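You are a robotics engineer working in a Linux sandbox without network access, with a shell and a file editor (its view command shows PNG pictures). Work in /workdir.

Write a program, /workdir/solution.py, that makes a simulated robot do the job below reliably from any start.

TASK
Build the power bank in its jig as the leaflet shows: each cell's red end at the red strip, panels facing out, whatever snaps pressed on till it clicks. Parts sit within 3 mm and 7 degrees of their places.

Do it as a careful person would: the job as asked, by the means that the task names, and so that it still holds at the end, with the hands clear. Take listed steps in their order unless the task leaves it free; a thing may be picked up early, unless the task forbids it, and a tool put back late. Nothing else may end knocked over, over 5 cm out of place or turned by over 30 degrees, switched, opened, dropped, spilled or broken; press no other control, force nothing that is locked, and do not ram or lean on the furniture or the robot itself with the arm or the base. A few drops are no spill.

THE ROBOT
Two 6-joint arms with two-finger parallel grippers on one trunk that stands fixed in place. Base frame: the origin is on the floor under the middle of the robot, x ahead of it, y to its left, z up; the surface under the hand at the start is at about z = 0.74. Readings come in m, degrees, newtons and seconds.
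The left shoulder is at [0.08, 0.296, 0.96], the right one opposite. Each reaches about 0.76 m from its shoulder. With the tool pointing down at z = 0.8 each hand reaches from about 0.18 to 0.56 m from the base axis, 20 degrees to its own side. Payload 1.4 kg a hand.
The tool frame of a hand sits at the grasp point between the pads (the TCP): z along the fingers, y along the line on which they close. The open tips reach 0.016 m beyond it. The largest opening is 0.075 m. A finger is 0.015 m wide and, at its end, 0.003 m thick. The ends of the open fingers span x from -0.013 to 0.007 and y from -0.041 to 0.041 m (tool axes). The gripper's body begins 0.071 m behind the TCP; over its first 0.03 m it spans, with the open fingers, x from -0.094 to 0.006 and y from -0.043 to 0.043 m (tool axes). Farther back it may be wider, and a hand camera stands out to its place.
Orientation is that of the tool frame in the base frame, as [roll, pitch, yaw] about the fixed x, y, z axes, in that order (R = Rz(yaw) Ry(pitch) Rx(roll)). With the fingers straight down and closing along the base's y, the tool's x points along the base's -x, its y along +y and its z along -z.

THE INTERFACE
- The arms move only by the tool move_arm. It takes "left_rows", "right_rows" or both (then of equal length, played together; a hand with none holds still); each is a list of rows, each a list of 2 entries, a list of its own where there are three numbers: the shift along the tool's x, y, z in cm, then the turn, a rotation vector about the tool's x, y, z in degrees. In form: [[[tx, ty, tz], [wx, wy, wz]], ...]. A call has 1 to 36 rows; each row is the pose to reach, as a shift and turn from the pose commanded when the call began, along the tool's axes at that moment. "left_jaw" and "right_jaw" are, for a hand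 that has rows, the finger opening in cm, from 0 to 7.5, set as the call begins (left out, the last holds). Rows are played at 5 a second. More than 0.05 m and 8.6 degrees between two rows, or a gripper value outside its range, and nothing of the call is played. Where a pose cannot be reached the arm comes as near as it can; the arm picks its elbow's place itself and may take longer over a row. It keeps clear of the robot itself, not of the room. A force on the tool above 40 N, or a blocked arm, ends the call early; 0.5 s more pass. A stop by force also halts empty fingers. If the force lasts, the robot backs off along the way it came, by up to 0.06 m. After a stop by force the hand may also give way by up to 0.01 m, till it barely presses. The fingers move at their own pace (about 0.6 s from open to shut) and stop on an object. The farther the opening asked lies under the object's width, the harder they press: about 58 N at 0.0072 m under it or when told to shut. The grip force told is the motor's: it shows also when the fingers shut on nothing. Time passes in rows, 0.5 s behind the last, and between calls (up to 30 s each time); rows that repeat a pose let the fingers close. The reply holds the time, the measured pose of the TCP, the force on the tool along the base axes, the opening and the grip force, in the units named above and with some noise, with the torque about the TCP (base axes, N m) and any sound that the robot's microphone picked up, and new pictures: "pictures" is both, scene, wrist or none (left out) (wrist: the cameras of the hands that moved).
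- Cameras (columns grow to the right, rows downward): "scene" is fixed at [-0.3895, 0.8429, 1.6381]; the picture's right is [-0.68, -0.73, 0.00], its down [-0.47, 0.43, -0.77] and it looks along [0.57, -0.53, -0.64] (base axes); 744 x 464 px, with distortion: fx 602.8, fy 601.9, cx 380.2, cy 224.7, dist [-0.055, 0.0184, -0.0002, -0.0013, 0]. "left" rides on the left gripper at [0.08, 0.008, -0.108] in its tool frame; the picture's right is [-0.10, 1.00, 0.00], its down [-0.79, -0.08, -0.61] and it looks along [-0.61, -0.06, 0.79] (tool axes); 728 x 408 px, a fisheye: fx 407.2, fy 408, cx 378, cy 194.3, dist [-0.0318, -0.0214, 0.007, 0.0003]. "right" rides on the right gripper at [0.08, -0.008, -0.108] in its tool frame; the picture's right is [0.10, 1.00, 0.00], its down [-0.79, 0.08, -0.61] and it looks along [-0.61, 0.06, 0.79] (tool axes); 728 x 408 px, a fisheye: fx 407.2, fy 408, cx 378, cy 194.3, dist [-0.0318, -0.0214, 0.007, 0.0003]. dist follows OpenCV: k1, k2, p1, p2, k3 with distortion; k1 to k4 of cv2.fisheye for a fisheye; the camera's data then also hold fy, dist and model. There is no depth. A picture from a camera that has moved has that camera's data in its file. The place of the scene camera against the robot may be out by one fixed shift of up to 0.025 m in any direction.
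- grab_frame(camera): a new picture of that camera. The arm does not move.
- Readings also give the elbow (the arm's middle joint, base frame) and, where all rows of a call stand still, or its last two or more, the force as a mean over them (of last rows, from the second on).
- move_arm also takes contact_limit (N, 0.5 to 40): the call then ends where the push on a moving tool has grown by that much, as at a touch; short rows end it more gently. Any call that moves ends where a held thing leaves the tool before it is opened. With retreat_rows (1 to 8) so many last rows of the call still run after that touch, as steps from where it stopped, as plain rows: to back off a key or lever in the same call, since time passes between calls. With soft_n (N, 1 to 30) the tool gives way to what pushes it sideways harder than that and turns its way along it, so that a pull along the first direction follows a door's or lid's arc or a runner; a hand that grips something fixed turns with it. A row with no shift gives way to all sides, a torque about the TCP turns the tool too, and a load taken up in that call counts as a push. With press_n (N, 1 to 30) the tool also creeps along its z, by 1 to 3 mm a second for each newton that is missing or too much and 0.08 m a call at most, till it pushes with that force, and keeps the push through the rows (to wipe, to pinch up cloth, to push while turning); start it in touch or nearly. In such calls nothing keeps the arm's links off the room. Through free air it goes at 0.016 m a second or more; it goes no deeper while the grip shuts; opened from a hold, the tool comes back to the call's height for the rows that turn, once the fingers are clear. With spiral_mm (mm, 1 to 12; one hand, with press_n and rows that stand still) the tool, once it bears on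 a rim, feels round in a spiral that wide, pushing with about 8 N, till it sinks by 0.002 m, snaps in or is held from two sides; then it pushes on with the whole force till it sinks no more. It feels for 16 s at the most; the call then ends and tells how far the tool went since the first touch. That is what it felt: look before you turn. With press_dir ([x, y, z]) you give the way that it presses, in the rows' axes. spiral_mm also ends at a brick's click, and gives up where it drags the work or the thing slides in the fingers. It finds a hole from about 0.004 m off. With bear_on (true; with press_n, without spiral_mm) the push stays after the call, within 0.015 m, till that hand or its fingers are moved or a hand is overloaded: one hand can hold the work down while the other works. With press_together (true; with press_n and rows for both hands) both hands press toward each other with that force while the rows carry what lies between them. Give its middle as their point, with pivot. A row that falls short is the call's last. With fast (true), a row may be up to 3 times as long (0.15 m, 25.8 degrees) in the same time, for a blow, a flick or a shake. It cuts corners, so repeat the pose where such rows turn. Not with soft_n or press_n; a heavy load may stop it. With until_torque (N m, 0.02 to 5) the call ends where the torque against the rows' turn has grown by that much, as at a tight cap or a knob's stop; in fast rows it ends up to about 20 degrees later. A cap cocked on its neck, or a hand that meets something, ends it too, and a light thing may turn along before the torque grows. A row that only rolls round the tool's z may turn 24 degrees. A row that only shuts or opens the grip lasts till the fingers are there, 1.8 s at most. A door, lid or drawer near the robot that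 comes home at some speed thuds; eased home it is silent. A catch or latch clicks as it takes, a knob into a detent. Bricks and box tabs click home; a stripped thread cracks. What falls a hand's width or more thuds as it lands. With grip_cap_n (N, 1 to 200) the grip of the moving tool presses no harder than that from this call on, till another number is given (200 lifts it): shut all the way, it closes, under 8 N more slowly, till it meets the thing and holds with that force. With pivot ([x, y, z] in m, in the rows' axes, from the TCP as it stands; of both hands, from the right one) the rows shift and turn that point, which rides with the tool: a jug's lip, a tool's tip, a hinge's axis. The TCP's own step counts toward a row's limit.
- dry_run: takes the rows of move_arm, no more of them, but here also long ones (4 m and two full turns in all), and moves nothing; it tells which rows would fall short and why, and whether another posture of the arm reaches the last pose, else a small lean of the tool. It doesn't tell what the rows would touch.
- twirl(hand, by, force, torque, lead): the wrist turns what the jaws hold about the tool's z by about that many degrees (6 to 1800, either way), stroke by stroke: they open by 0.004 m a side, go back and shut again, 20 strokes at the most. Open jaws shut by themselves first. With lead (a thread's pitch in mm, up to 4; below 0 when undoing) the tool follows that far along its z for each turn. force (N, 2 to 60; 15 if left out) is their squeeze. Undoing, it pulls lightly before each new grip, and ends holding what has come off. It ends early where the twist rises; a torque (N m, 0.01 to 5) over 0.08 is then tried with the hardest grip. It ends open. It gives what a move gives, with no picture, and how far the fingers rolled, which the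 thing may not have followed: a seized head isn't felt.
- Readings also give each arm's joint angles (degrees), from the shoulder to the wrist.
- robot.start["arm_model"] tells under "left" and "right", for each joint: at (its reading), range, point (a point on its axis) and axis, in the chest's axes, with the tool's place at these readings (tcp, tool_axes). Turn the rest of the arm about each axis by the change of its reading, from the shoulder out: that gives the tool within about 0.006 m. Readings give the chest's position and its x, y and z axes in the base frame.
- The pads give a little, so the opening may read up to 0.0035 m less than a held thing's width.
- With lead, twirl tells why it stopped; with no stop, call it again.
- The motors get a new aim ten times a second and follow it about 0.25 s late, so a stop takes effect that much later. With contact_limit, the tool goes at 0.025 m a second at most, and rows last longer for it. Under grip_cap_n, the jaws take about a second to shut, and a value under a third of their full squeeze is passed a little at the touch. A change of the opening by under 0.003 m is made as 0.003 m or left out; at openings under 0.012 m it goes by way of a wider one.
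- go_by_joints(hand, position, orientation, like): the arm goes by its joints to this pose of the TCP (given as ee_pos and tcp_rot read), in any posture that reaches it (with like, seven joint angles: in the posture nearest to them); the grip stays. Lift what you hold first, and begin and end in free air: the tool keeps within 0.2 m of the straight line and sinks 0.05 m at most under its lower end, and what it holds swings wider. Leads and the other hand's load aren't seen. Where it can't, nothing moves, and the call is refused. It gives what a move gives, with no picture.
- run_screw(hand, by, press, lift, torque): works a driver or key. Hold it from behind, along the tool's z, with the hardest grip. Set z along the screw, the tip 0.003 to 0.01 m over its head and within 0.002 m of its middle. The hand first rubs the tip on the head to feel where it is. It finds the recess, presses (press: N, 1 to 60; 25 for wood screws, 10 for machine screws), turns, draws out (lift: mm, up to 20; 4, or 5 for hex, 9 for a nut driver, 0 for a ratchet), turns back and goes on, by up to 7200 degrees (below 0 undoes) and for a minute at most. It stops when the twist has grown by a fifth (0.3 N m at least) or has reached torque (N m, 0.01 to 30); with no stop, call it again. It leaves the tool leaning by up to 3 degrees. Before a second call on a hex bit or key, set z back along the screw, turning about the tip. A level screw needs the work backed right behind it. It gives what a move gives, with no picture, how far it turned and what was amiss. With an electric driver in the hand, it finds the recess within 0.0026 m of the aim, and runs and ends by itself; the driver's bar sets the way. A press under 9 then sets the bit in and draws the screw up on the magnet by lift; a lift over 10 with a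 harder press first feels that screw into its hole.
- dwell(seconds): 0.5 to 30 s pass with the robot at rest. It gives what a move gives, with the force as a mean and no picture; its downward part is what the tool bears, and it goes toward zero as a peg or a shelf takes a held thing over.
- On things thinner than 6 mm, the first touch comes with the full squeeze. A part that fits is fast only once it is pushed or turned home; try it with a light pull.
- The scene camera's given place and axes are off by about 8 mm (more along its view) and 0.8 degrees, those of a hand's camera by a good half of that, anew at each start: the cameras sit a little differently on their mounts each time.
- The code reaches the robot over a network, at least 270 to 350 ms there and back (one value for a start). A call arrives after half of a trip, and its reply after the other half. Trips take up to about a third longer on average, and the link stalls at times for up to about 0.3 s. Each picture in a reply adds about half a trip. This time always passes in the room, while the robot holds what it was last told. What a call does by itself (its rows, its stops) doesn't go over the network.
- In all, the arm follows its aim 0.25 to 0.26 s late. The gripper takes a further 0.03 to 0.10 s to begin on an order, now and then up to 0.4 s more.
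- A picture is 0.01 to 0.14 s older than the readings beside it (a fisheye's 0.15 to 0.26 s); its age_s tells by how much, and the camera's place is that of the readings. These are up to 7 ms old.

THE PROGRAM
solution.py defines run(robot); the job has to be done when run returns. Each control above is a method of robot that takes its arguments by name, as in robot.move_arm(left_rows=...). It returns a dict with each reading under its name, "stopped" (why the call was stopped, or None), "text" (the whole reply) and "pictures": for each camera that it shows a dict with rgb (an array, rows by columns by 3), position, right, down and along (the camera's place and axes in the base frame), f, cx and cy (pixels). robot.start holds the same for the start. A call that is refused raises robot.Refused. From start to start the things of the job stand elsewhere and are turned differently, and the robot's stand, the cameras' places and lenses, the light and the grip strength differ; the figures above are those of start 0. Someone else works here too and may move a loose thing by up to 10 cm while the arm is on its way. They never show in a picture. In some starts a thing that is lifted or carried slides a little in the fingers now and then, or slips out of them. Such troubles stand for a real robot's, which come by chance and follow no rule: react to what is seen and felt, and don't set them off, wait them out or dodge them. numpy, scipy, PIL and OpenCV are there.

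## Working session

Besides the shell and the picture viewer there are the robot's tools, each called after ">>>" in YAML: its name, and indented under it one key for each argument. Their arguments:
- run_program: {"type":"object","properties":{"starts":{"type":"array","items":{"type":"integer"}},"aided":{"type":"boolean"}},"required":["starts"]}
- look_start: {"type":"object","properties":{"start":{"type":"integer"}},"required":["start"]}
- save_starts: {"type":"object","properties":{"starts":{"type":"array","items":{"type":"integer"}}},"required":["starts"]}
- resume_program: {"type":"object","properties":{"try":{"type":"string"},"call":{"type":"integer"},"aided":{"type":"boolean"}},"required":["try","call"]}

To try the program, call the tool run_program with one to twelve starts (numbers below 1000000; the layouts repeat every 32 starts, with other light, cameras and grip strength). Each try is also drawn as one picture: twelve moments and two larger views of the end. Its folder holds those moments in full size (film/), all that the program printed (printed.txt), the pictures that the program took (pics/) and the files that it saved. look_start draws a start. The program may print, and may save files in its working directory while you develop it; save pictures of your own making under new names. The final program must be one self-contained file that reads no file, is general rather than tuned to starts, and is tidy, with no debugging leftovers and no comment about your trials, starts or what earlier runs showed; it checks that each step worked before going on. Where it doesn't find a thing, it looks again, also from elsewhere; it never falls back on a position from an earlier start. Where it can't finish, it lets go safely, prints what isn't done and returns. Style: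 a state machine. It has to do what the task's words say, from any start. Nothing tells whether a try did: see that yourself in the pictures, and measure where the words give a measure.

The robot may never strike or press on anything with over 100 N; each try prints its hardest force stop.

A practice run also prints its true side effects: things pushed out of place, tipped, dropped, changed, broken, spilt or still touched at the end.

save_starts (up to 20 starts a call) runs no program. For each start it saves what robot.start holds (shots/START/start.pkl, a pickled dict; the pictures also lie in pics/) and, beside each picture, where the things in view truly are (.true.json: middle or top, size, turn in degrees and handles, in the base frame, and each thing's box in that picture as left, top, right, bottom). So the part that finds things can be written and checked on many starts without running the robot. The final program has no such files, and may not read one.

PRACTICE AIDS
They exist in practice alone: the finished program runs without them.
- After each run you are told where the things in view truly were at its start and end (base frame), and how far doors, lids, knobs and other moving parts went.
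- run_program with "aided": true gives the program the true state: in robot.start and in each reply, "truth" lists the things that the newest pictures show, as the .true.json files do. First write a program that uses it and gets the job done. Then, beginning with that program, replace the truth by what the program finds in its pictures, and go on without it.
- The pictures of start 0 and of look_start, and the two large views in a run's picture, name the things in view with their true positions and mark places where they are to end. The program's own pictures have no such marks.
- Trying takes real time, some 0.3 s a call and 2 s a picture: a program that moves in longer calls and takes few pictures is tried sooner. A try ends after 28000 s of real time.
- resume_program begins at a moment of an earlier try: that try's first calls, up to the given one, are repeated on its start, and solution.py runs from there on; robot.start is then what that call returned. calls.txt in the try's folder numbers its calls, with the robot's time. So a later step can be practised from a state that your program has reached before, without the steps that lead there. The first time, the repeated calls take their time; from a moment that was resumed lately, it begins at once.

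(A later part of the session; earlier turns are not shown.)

```bash
cd /workdir && cat src/i_scene.py src/j_plan.py
```

```text
CELL_TRAY_HOLDS = [("red strip", 0, 0, 17), ("black strip", 0, -46, 17)]
PART_TRAY_HOLDS = [("bar", 5, 75, 18.3), ("bar", 5, 123, 18.3), ("port panel", -65, 0, 20.3), ("circuit board", 0, 0, 20.7),
                   ("lamp panel", -115, 0, 20.3)]
FAIR, GOOD = 0.38, 0.45     # matches that do for a part where it is expected, and for a new find


class Scene:
    """What is known to be on the table."""

    def __init__(self, arms):
        self.survey = Survey(arms)
        self.housing, self.jig, self.leaflet = None, Body(jig_shape(), None), None
        self.trays, self.holders, self.parts, self.merged = [], [], [], []
        self.tray_kinds = [(cell_tray_shape(), CELL_TRAY_HOLDS), (part_tray_shape(), PART_TRAY_HOLDS)]

    def bodies(self, but=None):
        fixed = [self.housing, self.jig] if self.housing else []
        return [body for body in fixed + self.trays + self.parts if body is not but]

    def around(self, view, body):
        """The other bodies that may cover or back this one in a picture, with their poses in the camera."""
        reach, to_camera = norm(body.shape.bounds[1] - body.shape.bounds[0]) / 2 + 0.04, inv(view.camera)
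        return [(other.shape, to_camera @ other.pose) for other in self.bodies(body)
                if other.pose is not None and other.distance(body.place) < reach]

    def taken(self, view, also=()):
        """The pixels that known parts and the housing account for."""
        mask = np.zeros(view.hidden.shape, bool)
        for body in [self.housing, *self.parts, *also]:
            if body.seat is None:
                mask |= hull_mask(view, body.shape, inv(view.camera) @ body.pose, 2.5 * MM)
        return mask

    def floor(self, point):
        """The height of the table or tray at that point."""
        under = np.r_[point[:2], TABLE_Z + 4 * MM]
        return TABLE_Z + 8 * MM * any(tray.distance(under) < 0 for tray in self.trays)

    def loose(self, kind):
        return [part for part in self.parts if part.kind is kind and part.seat is None]

    def missing(self, kind):
        return len(kind.seats) - sum(part.kind is kind for part in self.parts + self.merged)

    def holder(self, part):
        """The pose of the tray's holder in which a part stands, if any."""
        for kind, tray, at in self.holders:
            offset = apply(inv(tray.pose @ at), part.place)
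            if kind is part.kind and norm(offset[:2]) < 14 * MM and part.pose[2, 2] > 0.93:
                return tray.pose @ at

    def sight(self, view, fixture, least=0.27):
        """Finds a fixed thing in a picture and learns from it; gives its pose if it shows well."""
        prior, cov = self.survey.prior(view, fixture)
        if prior[2, 3] < 0.05 or norm(prior[:3, 3]) > 0.58:
            return None
        fit = fit_shape(view, fixture.shape, prior, cov, view.up, self.around(view, fixture))
        if fit.count < 80 or fit.score < max(least, 0.27 + 22 / fit.count) or fit.cost > 40:
            return None
        self.survey.learn(view, fixture, fit)
        self.refresh()
        return view.camera @ fit.T

    def sight_fixtures(self, view):
        for fixture in self.survey.fixtures:
            if fixture.distance(view.arm.pose_at(view.q)[:3, 3]) < 0.15:
                self.sight(view, fixture, 0.4)

    def merge(self, part):
        """Makes a part that has snapped on one body with the housing."""
        if part in self.parts and part.kind.name == "lid":
            self.housing.shape = closed_shape()
            self.parts = [other for other in self.parts if other.seat is None or other.kind.name == "button"]
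        elif part in self.parts and part.kind.guides.snap == "tapped":
            self.housing.shape = self.housing.shape.joined(part.shape, part.seat[:3, 3])
            self.parts.remove(part)
        self.merged += [part] * (part not in self.parts + self.merged)

    def refresh(self):
        """Keeps all things where the survey now puts them."""
        self.jig.pose = self.housing.pose
        for part in self.parts + self.merged:
            if part.seat is not None:
                part.pose = self.housing.pose @ part.seat
            elif part.anchor:
                arm, q, held = part.anchor
                part.pose = arm.pose_at(q) @ held
        for arm in self.survey.arms:
            if arm.holding:
                arm.holding.pose = arm.held

    def adopt(self, fixture, views, fits):
        """Takes a fixed thing into the survey, from fits (merit, view, fit) and then from the other pictures."""
        fits = sorted(fits, key=lambda entry: -entry[0])
        fixture.pose, used = fits[0][1].camera @ fits[0][2].T, []
        self.survey.add(fixture)
        for merit, view, fit in fits:
            if merit > 0.7 * fits[0][0] and view not in used and self.survey.surprise(view, fixture, fit) < 30:
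                self.survey.learn(view, fixture, fit)
                self.refresh()
                used.append(view)
        for _ in range(2):
            for view in sorted(views, key=lambda view: off_centre(view, fixture.place)):
                if view not in used and self.sight(view, fixture, 0.47) is not None:
                    used.append(view)

    def find_housing(self, views):
        shape, fits = housing_shape(), []
        for view in views:
            nothing = np.zeros(view.hidden.shape, bool)
            for points in stains(view, "pale", nothing, TABLE_Z + 15 * MM, 0.003, 0.04):
                placing = inv(view.camera) @ best_placing(view, shape, "pale", np.eye(4), TABLE_Z, points, nothing)
                for prior in placing, placing @ HALF_TURN:
                    cov = spread([9, 6, 5], [3, 3, 4]) + along_ray(prior, 25)
                    fit = fit_shape(view, shape, prior, cov, view.up, [(self.jig.shape, prior)])
                    fits.append((fit.merit * min(1, fit.count / 400), view, fit))
        if any(merit > 0.45 for merit, _, _ in fits):
            self.housing = Body(shape, None)
            self.adopt(self.housing, views, fits)

    def find_leaflet(self, views):
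        """The leaflet's stand is the large pale thing behind the housing; all behind its foot is kept clear of."""
        frame, feet = self.housing.pose, []
        for view in views:
            pale = (hue_map(view) == HUES.index("pale")) & (view.hidden == 0) & ~self.taken(view)
            pale = cv2.morphologyEx(pale.astype(np.uint8), cv2.MORPH_OPEN, np.ones((3, 25), np.uint8))
            x, y, _ = apply(inv(frame), on_level(view, np.argwhere(pale)[:, ::-1], TABLE_Z)).T
            behind = np.sort(y[(abs(x) < 0.25) & (0.12 < y) & (y < 0.4)])
            if len(behind) > 500:
                feet.append(behind[100])
        if feet:
            lean = shift(y=np.median(feet) - 10 * MM) @ turn(X, -10 * DEG)
            self.leaflet = Body(Shape([(-330, 330, 0, 300, -10, 300, WHITE)], step=50), frame @ lean)

    def find_tray(self, views, shape, holders):
        """Looks for a tray under the parts that stand in its holders: (kind, x, y) in millimetres."""
        fits = []
        for kind, x, y in holders:
            for part in self.loose(kind):
                view = min(views, key=lambda view: off_centre(view, part.place))
                for twin in kind.twins:
                    level = pose(rot(Z * heading(part.pose @ twin)), (*part.place[:2], TABLE_Z))
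                    tray = Body(shape, level @ shift(-x * MM, -y * MM))
                    cov = carried(spread([3, 3, 5], 2), shift(x * MM, y * MM))
                    fit = fit_shape(view, shape, inv(view.camera) @ tray.pose, cov, view.up, self.around(view, tray), 1)
                    fits.append((fit.merit * min(1, fit.count / 200), view, fit))
        best = max(fits, key=lambda entry: entry[0], default=(0,))
        if best[0] > 0.3:
            self.trays.append(Body(shape, None))
            self.adopt(self.trays[-1], views, [best])
            return self.trays[-1]

    def examine(self, view, part, mm=1.0):
        """Fits a loose part to a picture. Gives how well it matched, and how much the picture has to say."""
        prior, others = inv(view.camera) @ part.pose, self.around(view, part)
        if prior[2, 3] < 0.05 or norm(prior[:3, 3]) > 0.65:
            return 0.0, 0.0
        shown = likeness(view, part.shape, prior, others)[1]
        if shown < 0.35:
            return 0.0, 0.0
        fit = fit_shape(view, part.shape, prior, part.cov + view.arm_doubt(prior, mm, 0.3 * mm), view.up, others)
        match = np.sqrt(max(fit.merit, 0) * likeness(view, part.shape, fit.T, others)[0])
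        if match > FAIR:
            part.pose = view.camera @ fit.T
            part.cov = 4 * fit.cov + spread(0.4, 0.6) + along_ray(fit.T, 15 * norm(fit.T[:3, 3]))
            part.pin(view.arm, view.q)
        return match, shown * min(1, 0.25 / norm(prior[:3, 3])) ** 2

    def reexamine(self, view, part):
        """Whether a picture shows the part about where it was, lying in any way; brings its pose up to date."""
        loosely = Body(part.shape, part.pose, part.kind, part.cov + spread(6, 8))
        match = self.examine(view, part, 2)[0]
        if match < 0.75 and not (self.holder(part) is not None and match > GOOD):
            self.parts.remove(part)
            taken = self.taken(view)
            rivals = [(loosely, self.examine(view, loosely)[0])]
            rivals += [self.candidate(view, part.kind, hue, points, taken) for hue, points in self.patches(view, part.kind, taken)
                       if np.abs(points - part.place).max(1).min() < 15 * MM]
            rival, rival_match = max(rivals, key=lambda entry: entry[1])
            if rival_match > max(match + 0.06, GOOD) and rival.distance(part.place) < 25 * MM:
                part.pose, part.cov, part.anchor, match = rival.pose, rival.cov, rival.anchor, rival_match
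                self.ground(part)
                self.examine(view, part)
            self.parts.append(part)
        if match > FAIR:
            self.orient([view], part)
            self.ground(part)
            self.parts = [other for other in self.parts if other is part or other.seat is not None or other.distance(part.place) > 0]
        return match > FAIR

    def ground(self, part):
        """Lays a part flat on its holder, the tray or the table, unless it clearly rests on something higher."""
        holder, up = self.holder(part), part.pose[2, :3]
        flat = max((rest[2, :3] for rest in part.kind.rests), key=lambda axis: axis @ up)
        lowest = apply(part.pose, part.shape.points[(part.shape.points @ up).argmin()])
        gap = lowest[2] - self.floor(lowest) if holder is None else part.place[2] - holder[2, 3]
        if holder is not None or gap < 3 * np.sqrt(up @ part.cov[:3, :3] @ up + (1.2 * MM) ** 2):
            if holder is not None or angle_between(flat, up) < part.kind.levels:
                part.constrain(np.c_[np.zeros((3, 3)), skew(up)], flat - up, 0.2 * DEG)
                gap = gap if holder is not None else part.place[2] - part.kind.half_height(part.pose) - self.floor(lowest)
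            part.constrain(np.r_[part.pose[2, :3], np.zeros(3)][None], [-gap], 1.0 * MM)
        if holder is not None and len(part.kind.twins) == 1 and part.pose[:3, 0] @ holder[:3, 0] < 0:
            part.pose, part.cov = part.pose @ HALF_TURN, carried(part.cov, HALF_TURN)
        part.pin(*part.anchor[:2])

    def patches(self, view, kind, taken):
        """The patches of colour that may belong to a part of that kind."""
        return [(hue, points) for hue in kind.hues
                for points in stains(view, hue, taken, TABLE_Z + 12 * MM, kind.area, 60 * kind.area)]

    def candidate(self, view, kind, hue, points, taken):
        """The pose of a part of that kind that best explains a patch of colour."""
        best, best_match = None, 0.0
        for rest in kind.rests:
            height = TABLE_Z + 6 * MM + kind.half_height(rest)
            part = Body(kind.shape, best_placing(view, kind.shape, hue, rest, height, points, taken), kind)
            part.cov = carried(spread(2, 5 if kind.axle is None else [12, 12, 4]), inv(rest)) + along_ray(inv(view.camera) @ part.pose, 9)
            match = self.examine(view, part)[0] * (1 if rest is kind.rests[0] else 0.9)
            if match > best_match:
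                best, best_match = part, match
        return best, best_match

    def orient(self, views, part):
        """Turns a part into another pose of the same outline, if the pictures show its marks that way."""
        seen = [(view, inv(view.camera) @ part.pose) for view in views]
        votes = [sum(contest(view, part.shape, T, T @ flip) for view, T in seen) for flip in part.kind.flips]
        if min(votes, default=0) < -0.25:
            flip = part.kind.flips[np.argmin(votes)]
            part.pose, part.cov = part.pose @ flip, carried(part.cov, inv(flip))
            part.pin(*part.anchor[:2])

    def confirm(self, views, part):
        """Fits a part to the pictures that should show it best; gives how well they bear it out."""
        nearest = sorted(views, key=lambda view: -off_centre(view, part.place))[-4:]
        looks = np.array([self.examine(view, part, 2.5) for view in nearest[-1:] + nearest])[1:]
        self.orient([view for view, (match, _) in zip(nearest, looks) if match > GOOD], part)
        return looks[:, 0] @ looks[:, 1] / (looks[:, 1].sum() + 0.02)

    def find(self, views, kind, guesses=()):
        """Adds the parts of a kind that are not known yet, as far as the pictures show them."""
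        found = [Body(kind.shape, T, kind, spread(2, 1.5)) for T in guesses]
        merits, tried = [self.confirm(views, part) for part in found], set()
        for view in views * 2:
            if sum(merit > 0.55 for merit in merits) >= self.missing(kind) + (not guesses):
                break
            taken = self.taken(view, [part for part, merit in zip(found, merits) if merit > GOOD])
            for hue, points in self.patches(view, kind, taken):
                mark = (view, tuple(points.mean(0).round(2)))
                if mark in tried or self.leaflet and self.leaflet.distance(np.median(points, 0)) < 0:
                    continue
                tried.add(mark)
                part, match = self.candidate(view, kind, hue, points, taken)
                if match > GOOD:
                    found.append(part)
                    merits.append(self.confirm(views, part))
        for merit, part in sorted(zip(merits, found), key=lambda entry: -entry[0]):
            apart = all(other.distance(part.place) > 0 for other in self.parts)
            if merit > GOOD and apart and self.missing(kind):
                self.parts.append(part)

    def take_stock(self, views, kinds):
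        """Finds the parts that are still missing, and the trays that some of them come in."""
        for name in "lid", "bar", "cell", "red strip", "black strip", "port panel":
            if self.missing(kinds[name]):
                self.find(views, kinds[name])
< truncated lines 268-269 >
...= self.find_tray(views, shape, [(kinds[name], x, y) for name, x, y, _ in holders])
            if tray:
                self.tray_kinds.remove((shape, holders))
                for name, *place in holders:
                    self.holders.append((kinds[name], tray, shift(*np.array(place) * MM)))
                    if self.missing(kinds[name]):
                        self.find(views, kinds[name], [tray.pose @ self.holders[-1][2]])
        for kind in kinds.values():
            if self.missing(kind):
                self.find(views, kind)
        for part in self.parts:
            if part.seat is None:
                self.ground(part)


def off_centre(view, point):
    """Smaller for the pictures that show a point nearer and more in their middle."""
    seen = apply(inv(view.camera), point)
    return norm(seen) * (1 + angle_between(seen, np.array([0, -0.15, 1]))) + (not view.shows(view.project(seen), 30))


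# ---------------------------------------------------------------- choosing a hand and a grasp

def hand_surface():
    """Points on the shut hand in the tool's axes, and the way each moves along y as the hand opens."""
    points, sides = [], []
    for z in np.array([16, 13, 10, 6, 2, -4, -11, -18, -25, -33, -43, -53, -66]) * MM:
        back = np.interp(-z, np.r_[-FINGER_BACK[:, 2], 0.07], np.r_[FINGER_BACK[:, 0], -0.06])
        thickness = np.interp(-z, np.r_[-TIP, -FINGER_OUTER[:, 2]], np.r_[2.6 * MM, FINGER_OUTER[:, 1]])
        for x in np.linspace(back, 6.8 * MM, 4):
            points += [(x, side * y, z) for side in BOTH for y in (0, thickness)]
            sides += [-1, -1, 1, 1]
    body = [(x, y, z) for x in np.linspace(-94, 6, 5) for y in np.linspace(-46, 46, 5) for z in (-71, -101)]
    camera = [(80 + x, y, -108 + z) for x in (-18, 18) for y in (-26, 0, 26) for z in (-25, 8)]
    return np.vstack([points, np.array(body + camera) * MM]), np.r_[sides, np.zeros(len(body + camera))]


HAND_POINTS, HAND_SIDES = hand_surface()
HAND_CORNERS = HAND_POINTS[ConvexHull(HAND_POINTS[:, ::2]).vertices]
PLATE = np.array([0.169, 0.856]) + np.outer(HAND_SIDES == 0, [0.014, 0.011])    # how far ahead or how high each point has to be
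ROOMY = 8 * MM
LEAST_LEEWAY = 2.5 * DEG
DETOUR = 3.0


def hand_points(T, opening):
    """The hand's surface for one pose or an array of them."""
    local = HAND_POINTS + np.multiply.outer(opening, np.outer(HAND_SIDES / 2, Y))
    return local @ np.swapaxes(T[..., :3, :3], -1, -2) + T[..., None, :3, 3]


def clearance(points, bodies):
    """For each set of points, how near it comes to the table or to any of the bodies, up to ROOMY."""
    gaps = np.minimum(points[..., 2].min(1) - TABLE_Z, ROOMY)
    first, last = points.min((0, 1), initial=np.inf), points.max((0, 1), initial=-np.inf)
    for body in bodies:
        corners = apply(body.pose, body.shape.corners)
        low, high = corners.min(0) - ROOMY, corners.max(0) + ROOMY
        if (last > low).all() and (first < high).all():
            sets, near = np.nonzero(((points > low) & (points < high)).all(2))
            np.minimum.at(gaps, sets, body.distance(points[sets, near]))
    return gaps


def off_plate(points):
    """The shift that takes the hand's points clear of the plate on which the arms stand."""
    depth = (PLATE - points[..., ::2]).clip(0)
    ahead = depth[..., 0] < depth[..., 1]
    return (depth[..., 0] * ahead).max(-1)[..., None] * X + (depth[..., 1] * ~ahead).max(-1)[..., None] * Z


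def reach_costs(arm, T):
    """The cost of tool poses for their nearness to the joints' limits; wrist and camera have to clear the shoulders."""
    room, free = arm.leeway(T), True
    for point, radius in (-LINKS[5][1], 0.155), (arm.mount[:3, 3], 0.12):
        place = T[..., :3, 3] + T[..., :3, :3] @ point
        free &= np.hypot(place[..., 0] - arm.base[0, 3], abs(place[..., 1]) - abs(arm.base[1, 3])) > radius
    return np.where((room > LEAST_LEEWAY) & free, np.maximum(0, 1 - room / (14 * DEG)) ** 2, np.inf)


def blind(arm, T, point):
    """For each tool pose, whether the plate hides the surroundings of a point from the camera."""
    (edge, top), eye = PLATE[0], T[..., :3, 3] + T[..., :3, :3] @ arm.mount[:3, 3]
    share = (top - point[2]) / np.maximum(eye[..., 2] - point[2], top - point[2])
    return (eye[..., 0] < edge + 0.01) & (share * eye[..., 0] + (1 - share) * (point[0] - 0.03) < edge)


def crowding(arm, T, openings, bodies, least, costs=0.0):
    """The cost of each pose of the hand for its nearness to the joints' limits and to other things."""
    costs = costs + reach_costs(arm, T)
    usable = np.flatnonzero(np.isfinite(costs))
    points = hand_points(T[usable], openings[usable])
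    gaps = np.where(off_plate(points).any(1), -np.inf, clearance(points, bodies))
    costs[usable] += np.where(gaps > least, (np.maximum(0, least + 4 * MM - gaps) / (3 * MM)) ** 2, np.inf)
    return costs


def rolled(T, angle):
    """Tool poses leant sideways about their pads."""
    pads, axes = T[:, :3, 3] + T[:, :3, :3] @ PAD, unit(np.cross(T[:, :3, 1], Z))
    R, leant = Rotation.from_rotvec(axes * angle).as_matrix(), T.copy()
    leant[:, :3, :3] = R @ T[:, :3, :3]
    leant[:, :3, 3] = pads - leant[:, :3, :3] @ PAD
    return leant


def pick_costs(arm, kind, T, bodies, wanted):
    """For each wanted grasp of a part lying at T: the least cost, and the tool's pose and opening that give it."""
    grasps, part = kind.grasps, Body(kind.shape, T)
    costs, poses, openings = np.full(len(wanted), np.inf), grasps.poses.copy(), grasps.widths.copy()
    for roll in sorted(np.arange(-kind.roll, kind.roll + 1, 5), key=abs):
        for (play, price), stance in product(((kind.play, 0), (0.6 * kind.play, 0.4), (4 * MM, 1.5)), kind.stances(T)):
            straight, price = stance @ grasps.poses, price + (roll / 18) ** 2
            chosen = np.flatnonzero(wanted & (straight[:, 2, 2] < -0.55) & (costs > price))
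            tool, opening = rolled(straight[chosen], roll * DEG), grasps.widths[chosen] + play
            cost = crowding(arm, tool, opening, [*bodies, part], 0.3 * MM, price)
            cost += reach_costs(arm, shift(z=25 * MM) @ tool)
            better = cost < costs[chosen]
            costs[chosen[better]], poses[chosen[better]] = cost[better], tool[better]
            openings[chosen[better]] = opening[better]
    return costs + grasps.costs + blind(arm, shift(z=50 * MM) @ poses, part.place), poses, openings


def put_costs(arm, grasps, widths, goal, bodies, drop):
    """For each grasp, the cost of bringing the part to the goal and letting it go a little above it."""
    tool = shift(z=drop) @ goal @ grasps
    steep = np.where(tool[:, 2, 2] < -0.55, (1 + tool[:, 2, 2]) * 3, np.inf)
    return crowding(arm, tool, widths + 1 * MM, bodies, -0.6 * MM, steep) + reach_costs(arm, shift(z=25 * MM) @ tool)


def eased(T):
    """Tool poses, turned back about their pads where they lean a little more than the table allows."""
    pitch = np.arctan2(-T[..., 2, 0], -T[..., 2, 2]).ravel()
    back = np.clip(pitch - pitch.clip(-32 * DEG, 38 * DEG), -15 * DEG, 15 * DEG)
    turns = np.tile(np.eye(4), (len(back), 1, 1))
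    turns[:, :3, :3] = Rotation.from_rotvec(np.outer(back, Y)).as_matrix()
    return T @ shift(*PAD) @ turns.reshape(T.shape) @ shift(*-PAD)


def table_costs(arm, T):
    """A rough cost of tool poses that take a part from the bare table."""
    lowest = (T[..., 2, :3] @ HAND_CORNERS.T).min(-1) + T[..., 2, 3]
    nearest = (T[..., 0, :3] @ HAND_CORNERS.T).min(-1) + T[..., 0, 3]
    usable = (lowest > TABLE_Z + 0.5 * MM) & (nearest > 0.21) & (T[..., 2, 2] < -0.55) & (abs(T[..., 2, 1]) < 0.1)
    return np.where(usable, reach_costs(arm, T), np.inf)


class Carry:
    """One pick and put: by which arm, with which grasp, and where the part is to go."""

    def __init__(self, cost=np.inf, arm=None, index=0, pick=None, opening=0.0, goal=None, final=True):
        self.cost, self.arm, self.index, self.pick, self.opening = cost, arm, index, pick, opening
        self.goal, self.final = goal, final


def cheapest(carries):
    return min(carries, key=lambda carry: carry.cost, default=Carry())


class Planner:
    """Finds the easiest way to bring a part to its seat, by way of the table where one grasp won't do."""

    def __init__(self, scene, part, seat):
        self.scene, self.part, self.kind, self.arms = scene, part, part.kind, scene.survey.arms
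        self.bodies = scene.bodies(part) + [scene.leaflet] * bool(scene.leaflet)
        self.goals = [scene.housing.pose @ seat @ twin for twin in self.kind.twins]
        self.seating = {arm: self.costs_to(arm, self.goals, self.kind.guides.home) for arm in self.arms}

    def costs_to(self, arm, goals, drop):
        grasps = self.kind.grasps
        return np.array([put_costs(arm, grasps.poses, grasps.widths, goal, self.bodies, drop) for goal in goals])

    def picks(self, arm, T, wanted):
        """As pick_costs, with a price on the grasps that are like one that has failed."""
        costs, poses, openings = pick_costs(arm, self.kind, T, self.bodies, wanted)
        grasps = self.kind.grasps.poses
        for index in [index for other, index in self.part.shunned if other is arm]:
            costs += 2.5 * np.exp(-4 * ((grasps - grasps[index]) ** 2).sum((1, 2)))
        return costs, poses, openings

    def direct(self, T, arms):
        """The best carry from the pose T straight to the seat."""
        carries = []
        for arm in arms:
            picks, poses, openings = self.picks(arm, T, np.isfinite(self.seating[arm]).any(0))
            costs = self.seating[arm] + picks
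            goal, index = np.unravel_index(costs.argmin(), costs.shape)
            carries.append(Carry(costs.min(), arm, index, poses[index], openings[index], self.goals[goal]))
        return cheapest(carries)

    def free_spots(self, count=8):
        """Places on the bare table, spread out and with as much room round them as there is."""
        spots = np.array([(x, y, TABLE_Z + 4 * MM) for x in np.arange(0.25, 0.56, 0.015) for y in np.arange(-0.5, 0.56, 0.015)])
        room = np.min([body.distance(spots) for body in self.bodies], 0) - norm(self.kind.shape.bounds[1, :2])
        merits, chosen = np.minimum(room, 0.05) - 0.03 * abs(spots[:, 1]) - 0.05 * abs(spots[:, 0] - 0.36), []
        merits[room < 0] -= 0.02
        for _ in range(count):
            chosen.append(spots[merits.argmax()])
            merits[np.linalg.norm(spots - chosen[-1], axis=1) < 0.07] = -np.inf
        return chosen

    def stopovers(self, rests):
        """Poses in which the part could rest on the table."""
        kind, poses = self.kind, []
        for x, y, _ in self.free_spots():
            for rest, yaw in product(rests, np.arange(0, 360, 20) * DEG):
                T = pose(rot(Z * yaw), (x, y, TABLE_Z + kind.half_height(rest))) @ rest
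                if min(body.distance(apply(T, kind.shape.points[::3])).min() for body in self.bodies) > 8 * MM:
                    poses.append(T)
        return np.array(poses)

    def detour(self, T, arms):
        """The best carry to a place on the table from which the seat can be reached."""
        grasps, stops = self.kind.grasps, self.stopovers(self.kind.rests if self.kind.stands else ())
        if not len(stops):
            return Carry()
        takes = stops[:, None] @ grasps.poses
        puts = eased(takes)
        take = {arm: table_costs(arm, takes) + grasps.costs for arm in self.arms}
        put = {arm: table_costs(arm, puts) for arm in self.arms}
        onward = {arm: self.seating[arm].min(0) for arm in self.arms}
        for _ in range(2):
            worth = np.min([(take[arm] + onward[arm]).min(1) for arm in self.arms], 0)[:, None] + DETOUR
            onward = {arm: np.minimum(onward[arm], (put[arm] + worth).min(0)) for arm in self.arms}
        carries = []
        for arm in arms:
            picks, poses, openings = self.picks(arm, T, np.isfinite(put[arm] + worth).any(0))
            costs = put[arm] + worth + picks
            stop, index = np.unravel_index(np.argsort(costs, None)[:600], costs.shape)
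            costs = crowding(arm, puts[stop, index], grasps.widths[index] + 8 * MM, self.bodies, 0, costs[stop, index])
            stop, index = stop[costs.argmin()], index[costs.argmin()]
            goal = puts[stop, index] @ inv(grasps.poses[index])
            goal[2, 3] = TABLE_Z + self.kind.half_height(goal)
            carries.append(Carry(costs.min(), arm, index, poses[index], openings[index], goal, False))
        return cheapest(carries)

    def aside(self, arm):
        """A place on the table for the part as it is held, if there is one."""
        stops = self.stopovers([pose(arm.held[:3, :3])])
        if len(stops):
            costs = crowding(arm, stops @ arm.grasp, np.full(len(stops), arm.opening + 8 * MM), self.bodies, -4 * MM)
            if np.isfinite(costs.min()):
                return stops[costs.argmin()]

    def plan(self, T, arms):
        carry = self.direct(T, arms)
        return carry if carry.cost < DETOUR + 1 else cheapest([carry, self.detour(T, arms)])


def vantage(scene, arms, point, distance=0.11):
    """An arm and a pose of its tool from which its camera looks at a point."""
    turns = list(product(range(-90, 91, 15), range(-20, 51, 10)))
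    poses = np.array([pose(pointing(*angles), point) @ shift(0.3 * distance, 0, -distance) for angles in turns])
    costs = np.array([(yaw / 90) ** 2 + ((pitch - 10) / 25) ** 2 for yaw, pitch in turns])
    bodies = [scene.leaflet] * bool(scene.leaflet)
    costs = np.array([crowding(arm, poses, np.full(len(poses), WIDE), bodies, 4 * MM, costs) +
                      20 * blind(arm, poses, point) + 3 * max(0, -arm.side * point[1]) for arm in arms])
    arm, index = np.unravel_index(costs.argmin(), costs.shape)
    return (arms[arm], poses[index]) if np.isfinite(costs.min()) else (None, None)


def fingertips_on(arms, point, bodies, active, whim):
    """An arm, a pose in which its shut fingertips touch a point, and the place of the touch on the tool.
    It is near the present pose of the active arm, or chosen more at random the greater the whim."""
    poses = np.array([pose(pointing(yaw, pitch)) for yaw in range(-120, 121, 10) for pitch in range(0, 41, 5)])
    tips = np.array([HAND_POINTS[(HAND_POINTS @ T[2, :3]).argmin()] * [1, 0, 1] if T[2, 2] > -0.999 else TIP * Z for T in poses])
    poses[:, :3, 3] = point - np.einsum("nij,nj->ni", poses[:, :3, :3], tips)
    costs = np.array([crowding(arm, shift(z=3 * MM) @ poses, np.zeros(len(poses)), bodies, -2 * MM, 5 * (1 + poses[:, 2, 2])) +
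                      (0.1 * ((poses - arm.pose)[:, :3, :3] ** 2).sum((1, 2)) if arm is active else 0.8) * (whim == 0)
                      for arm in arms])
    costs += np.random.default_rng(whim).random(costs.shape) * (whim > 0)
    arm, index = np.unravel_index(costs.argmin(), costs.shape)
    return arms[arm], poses[index], tips[index]
```

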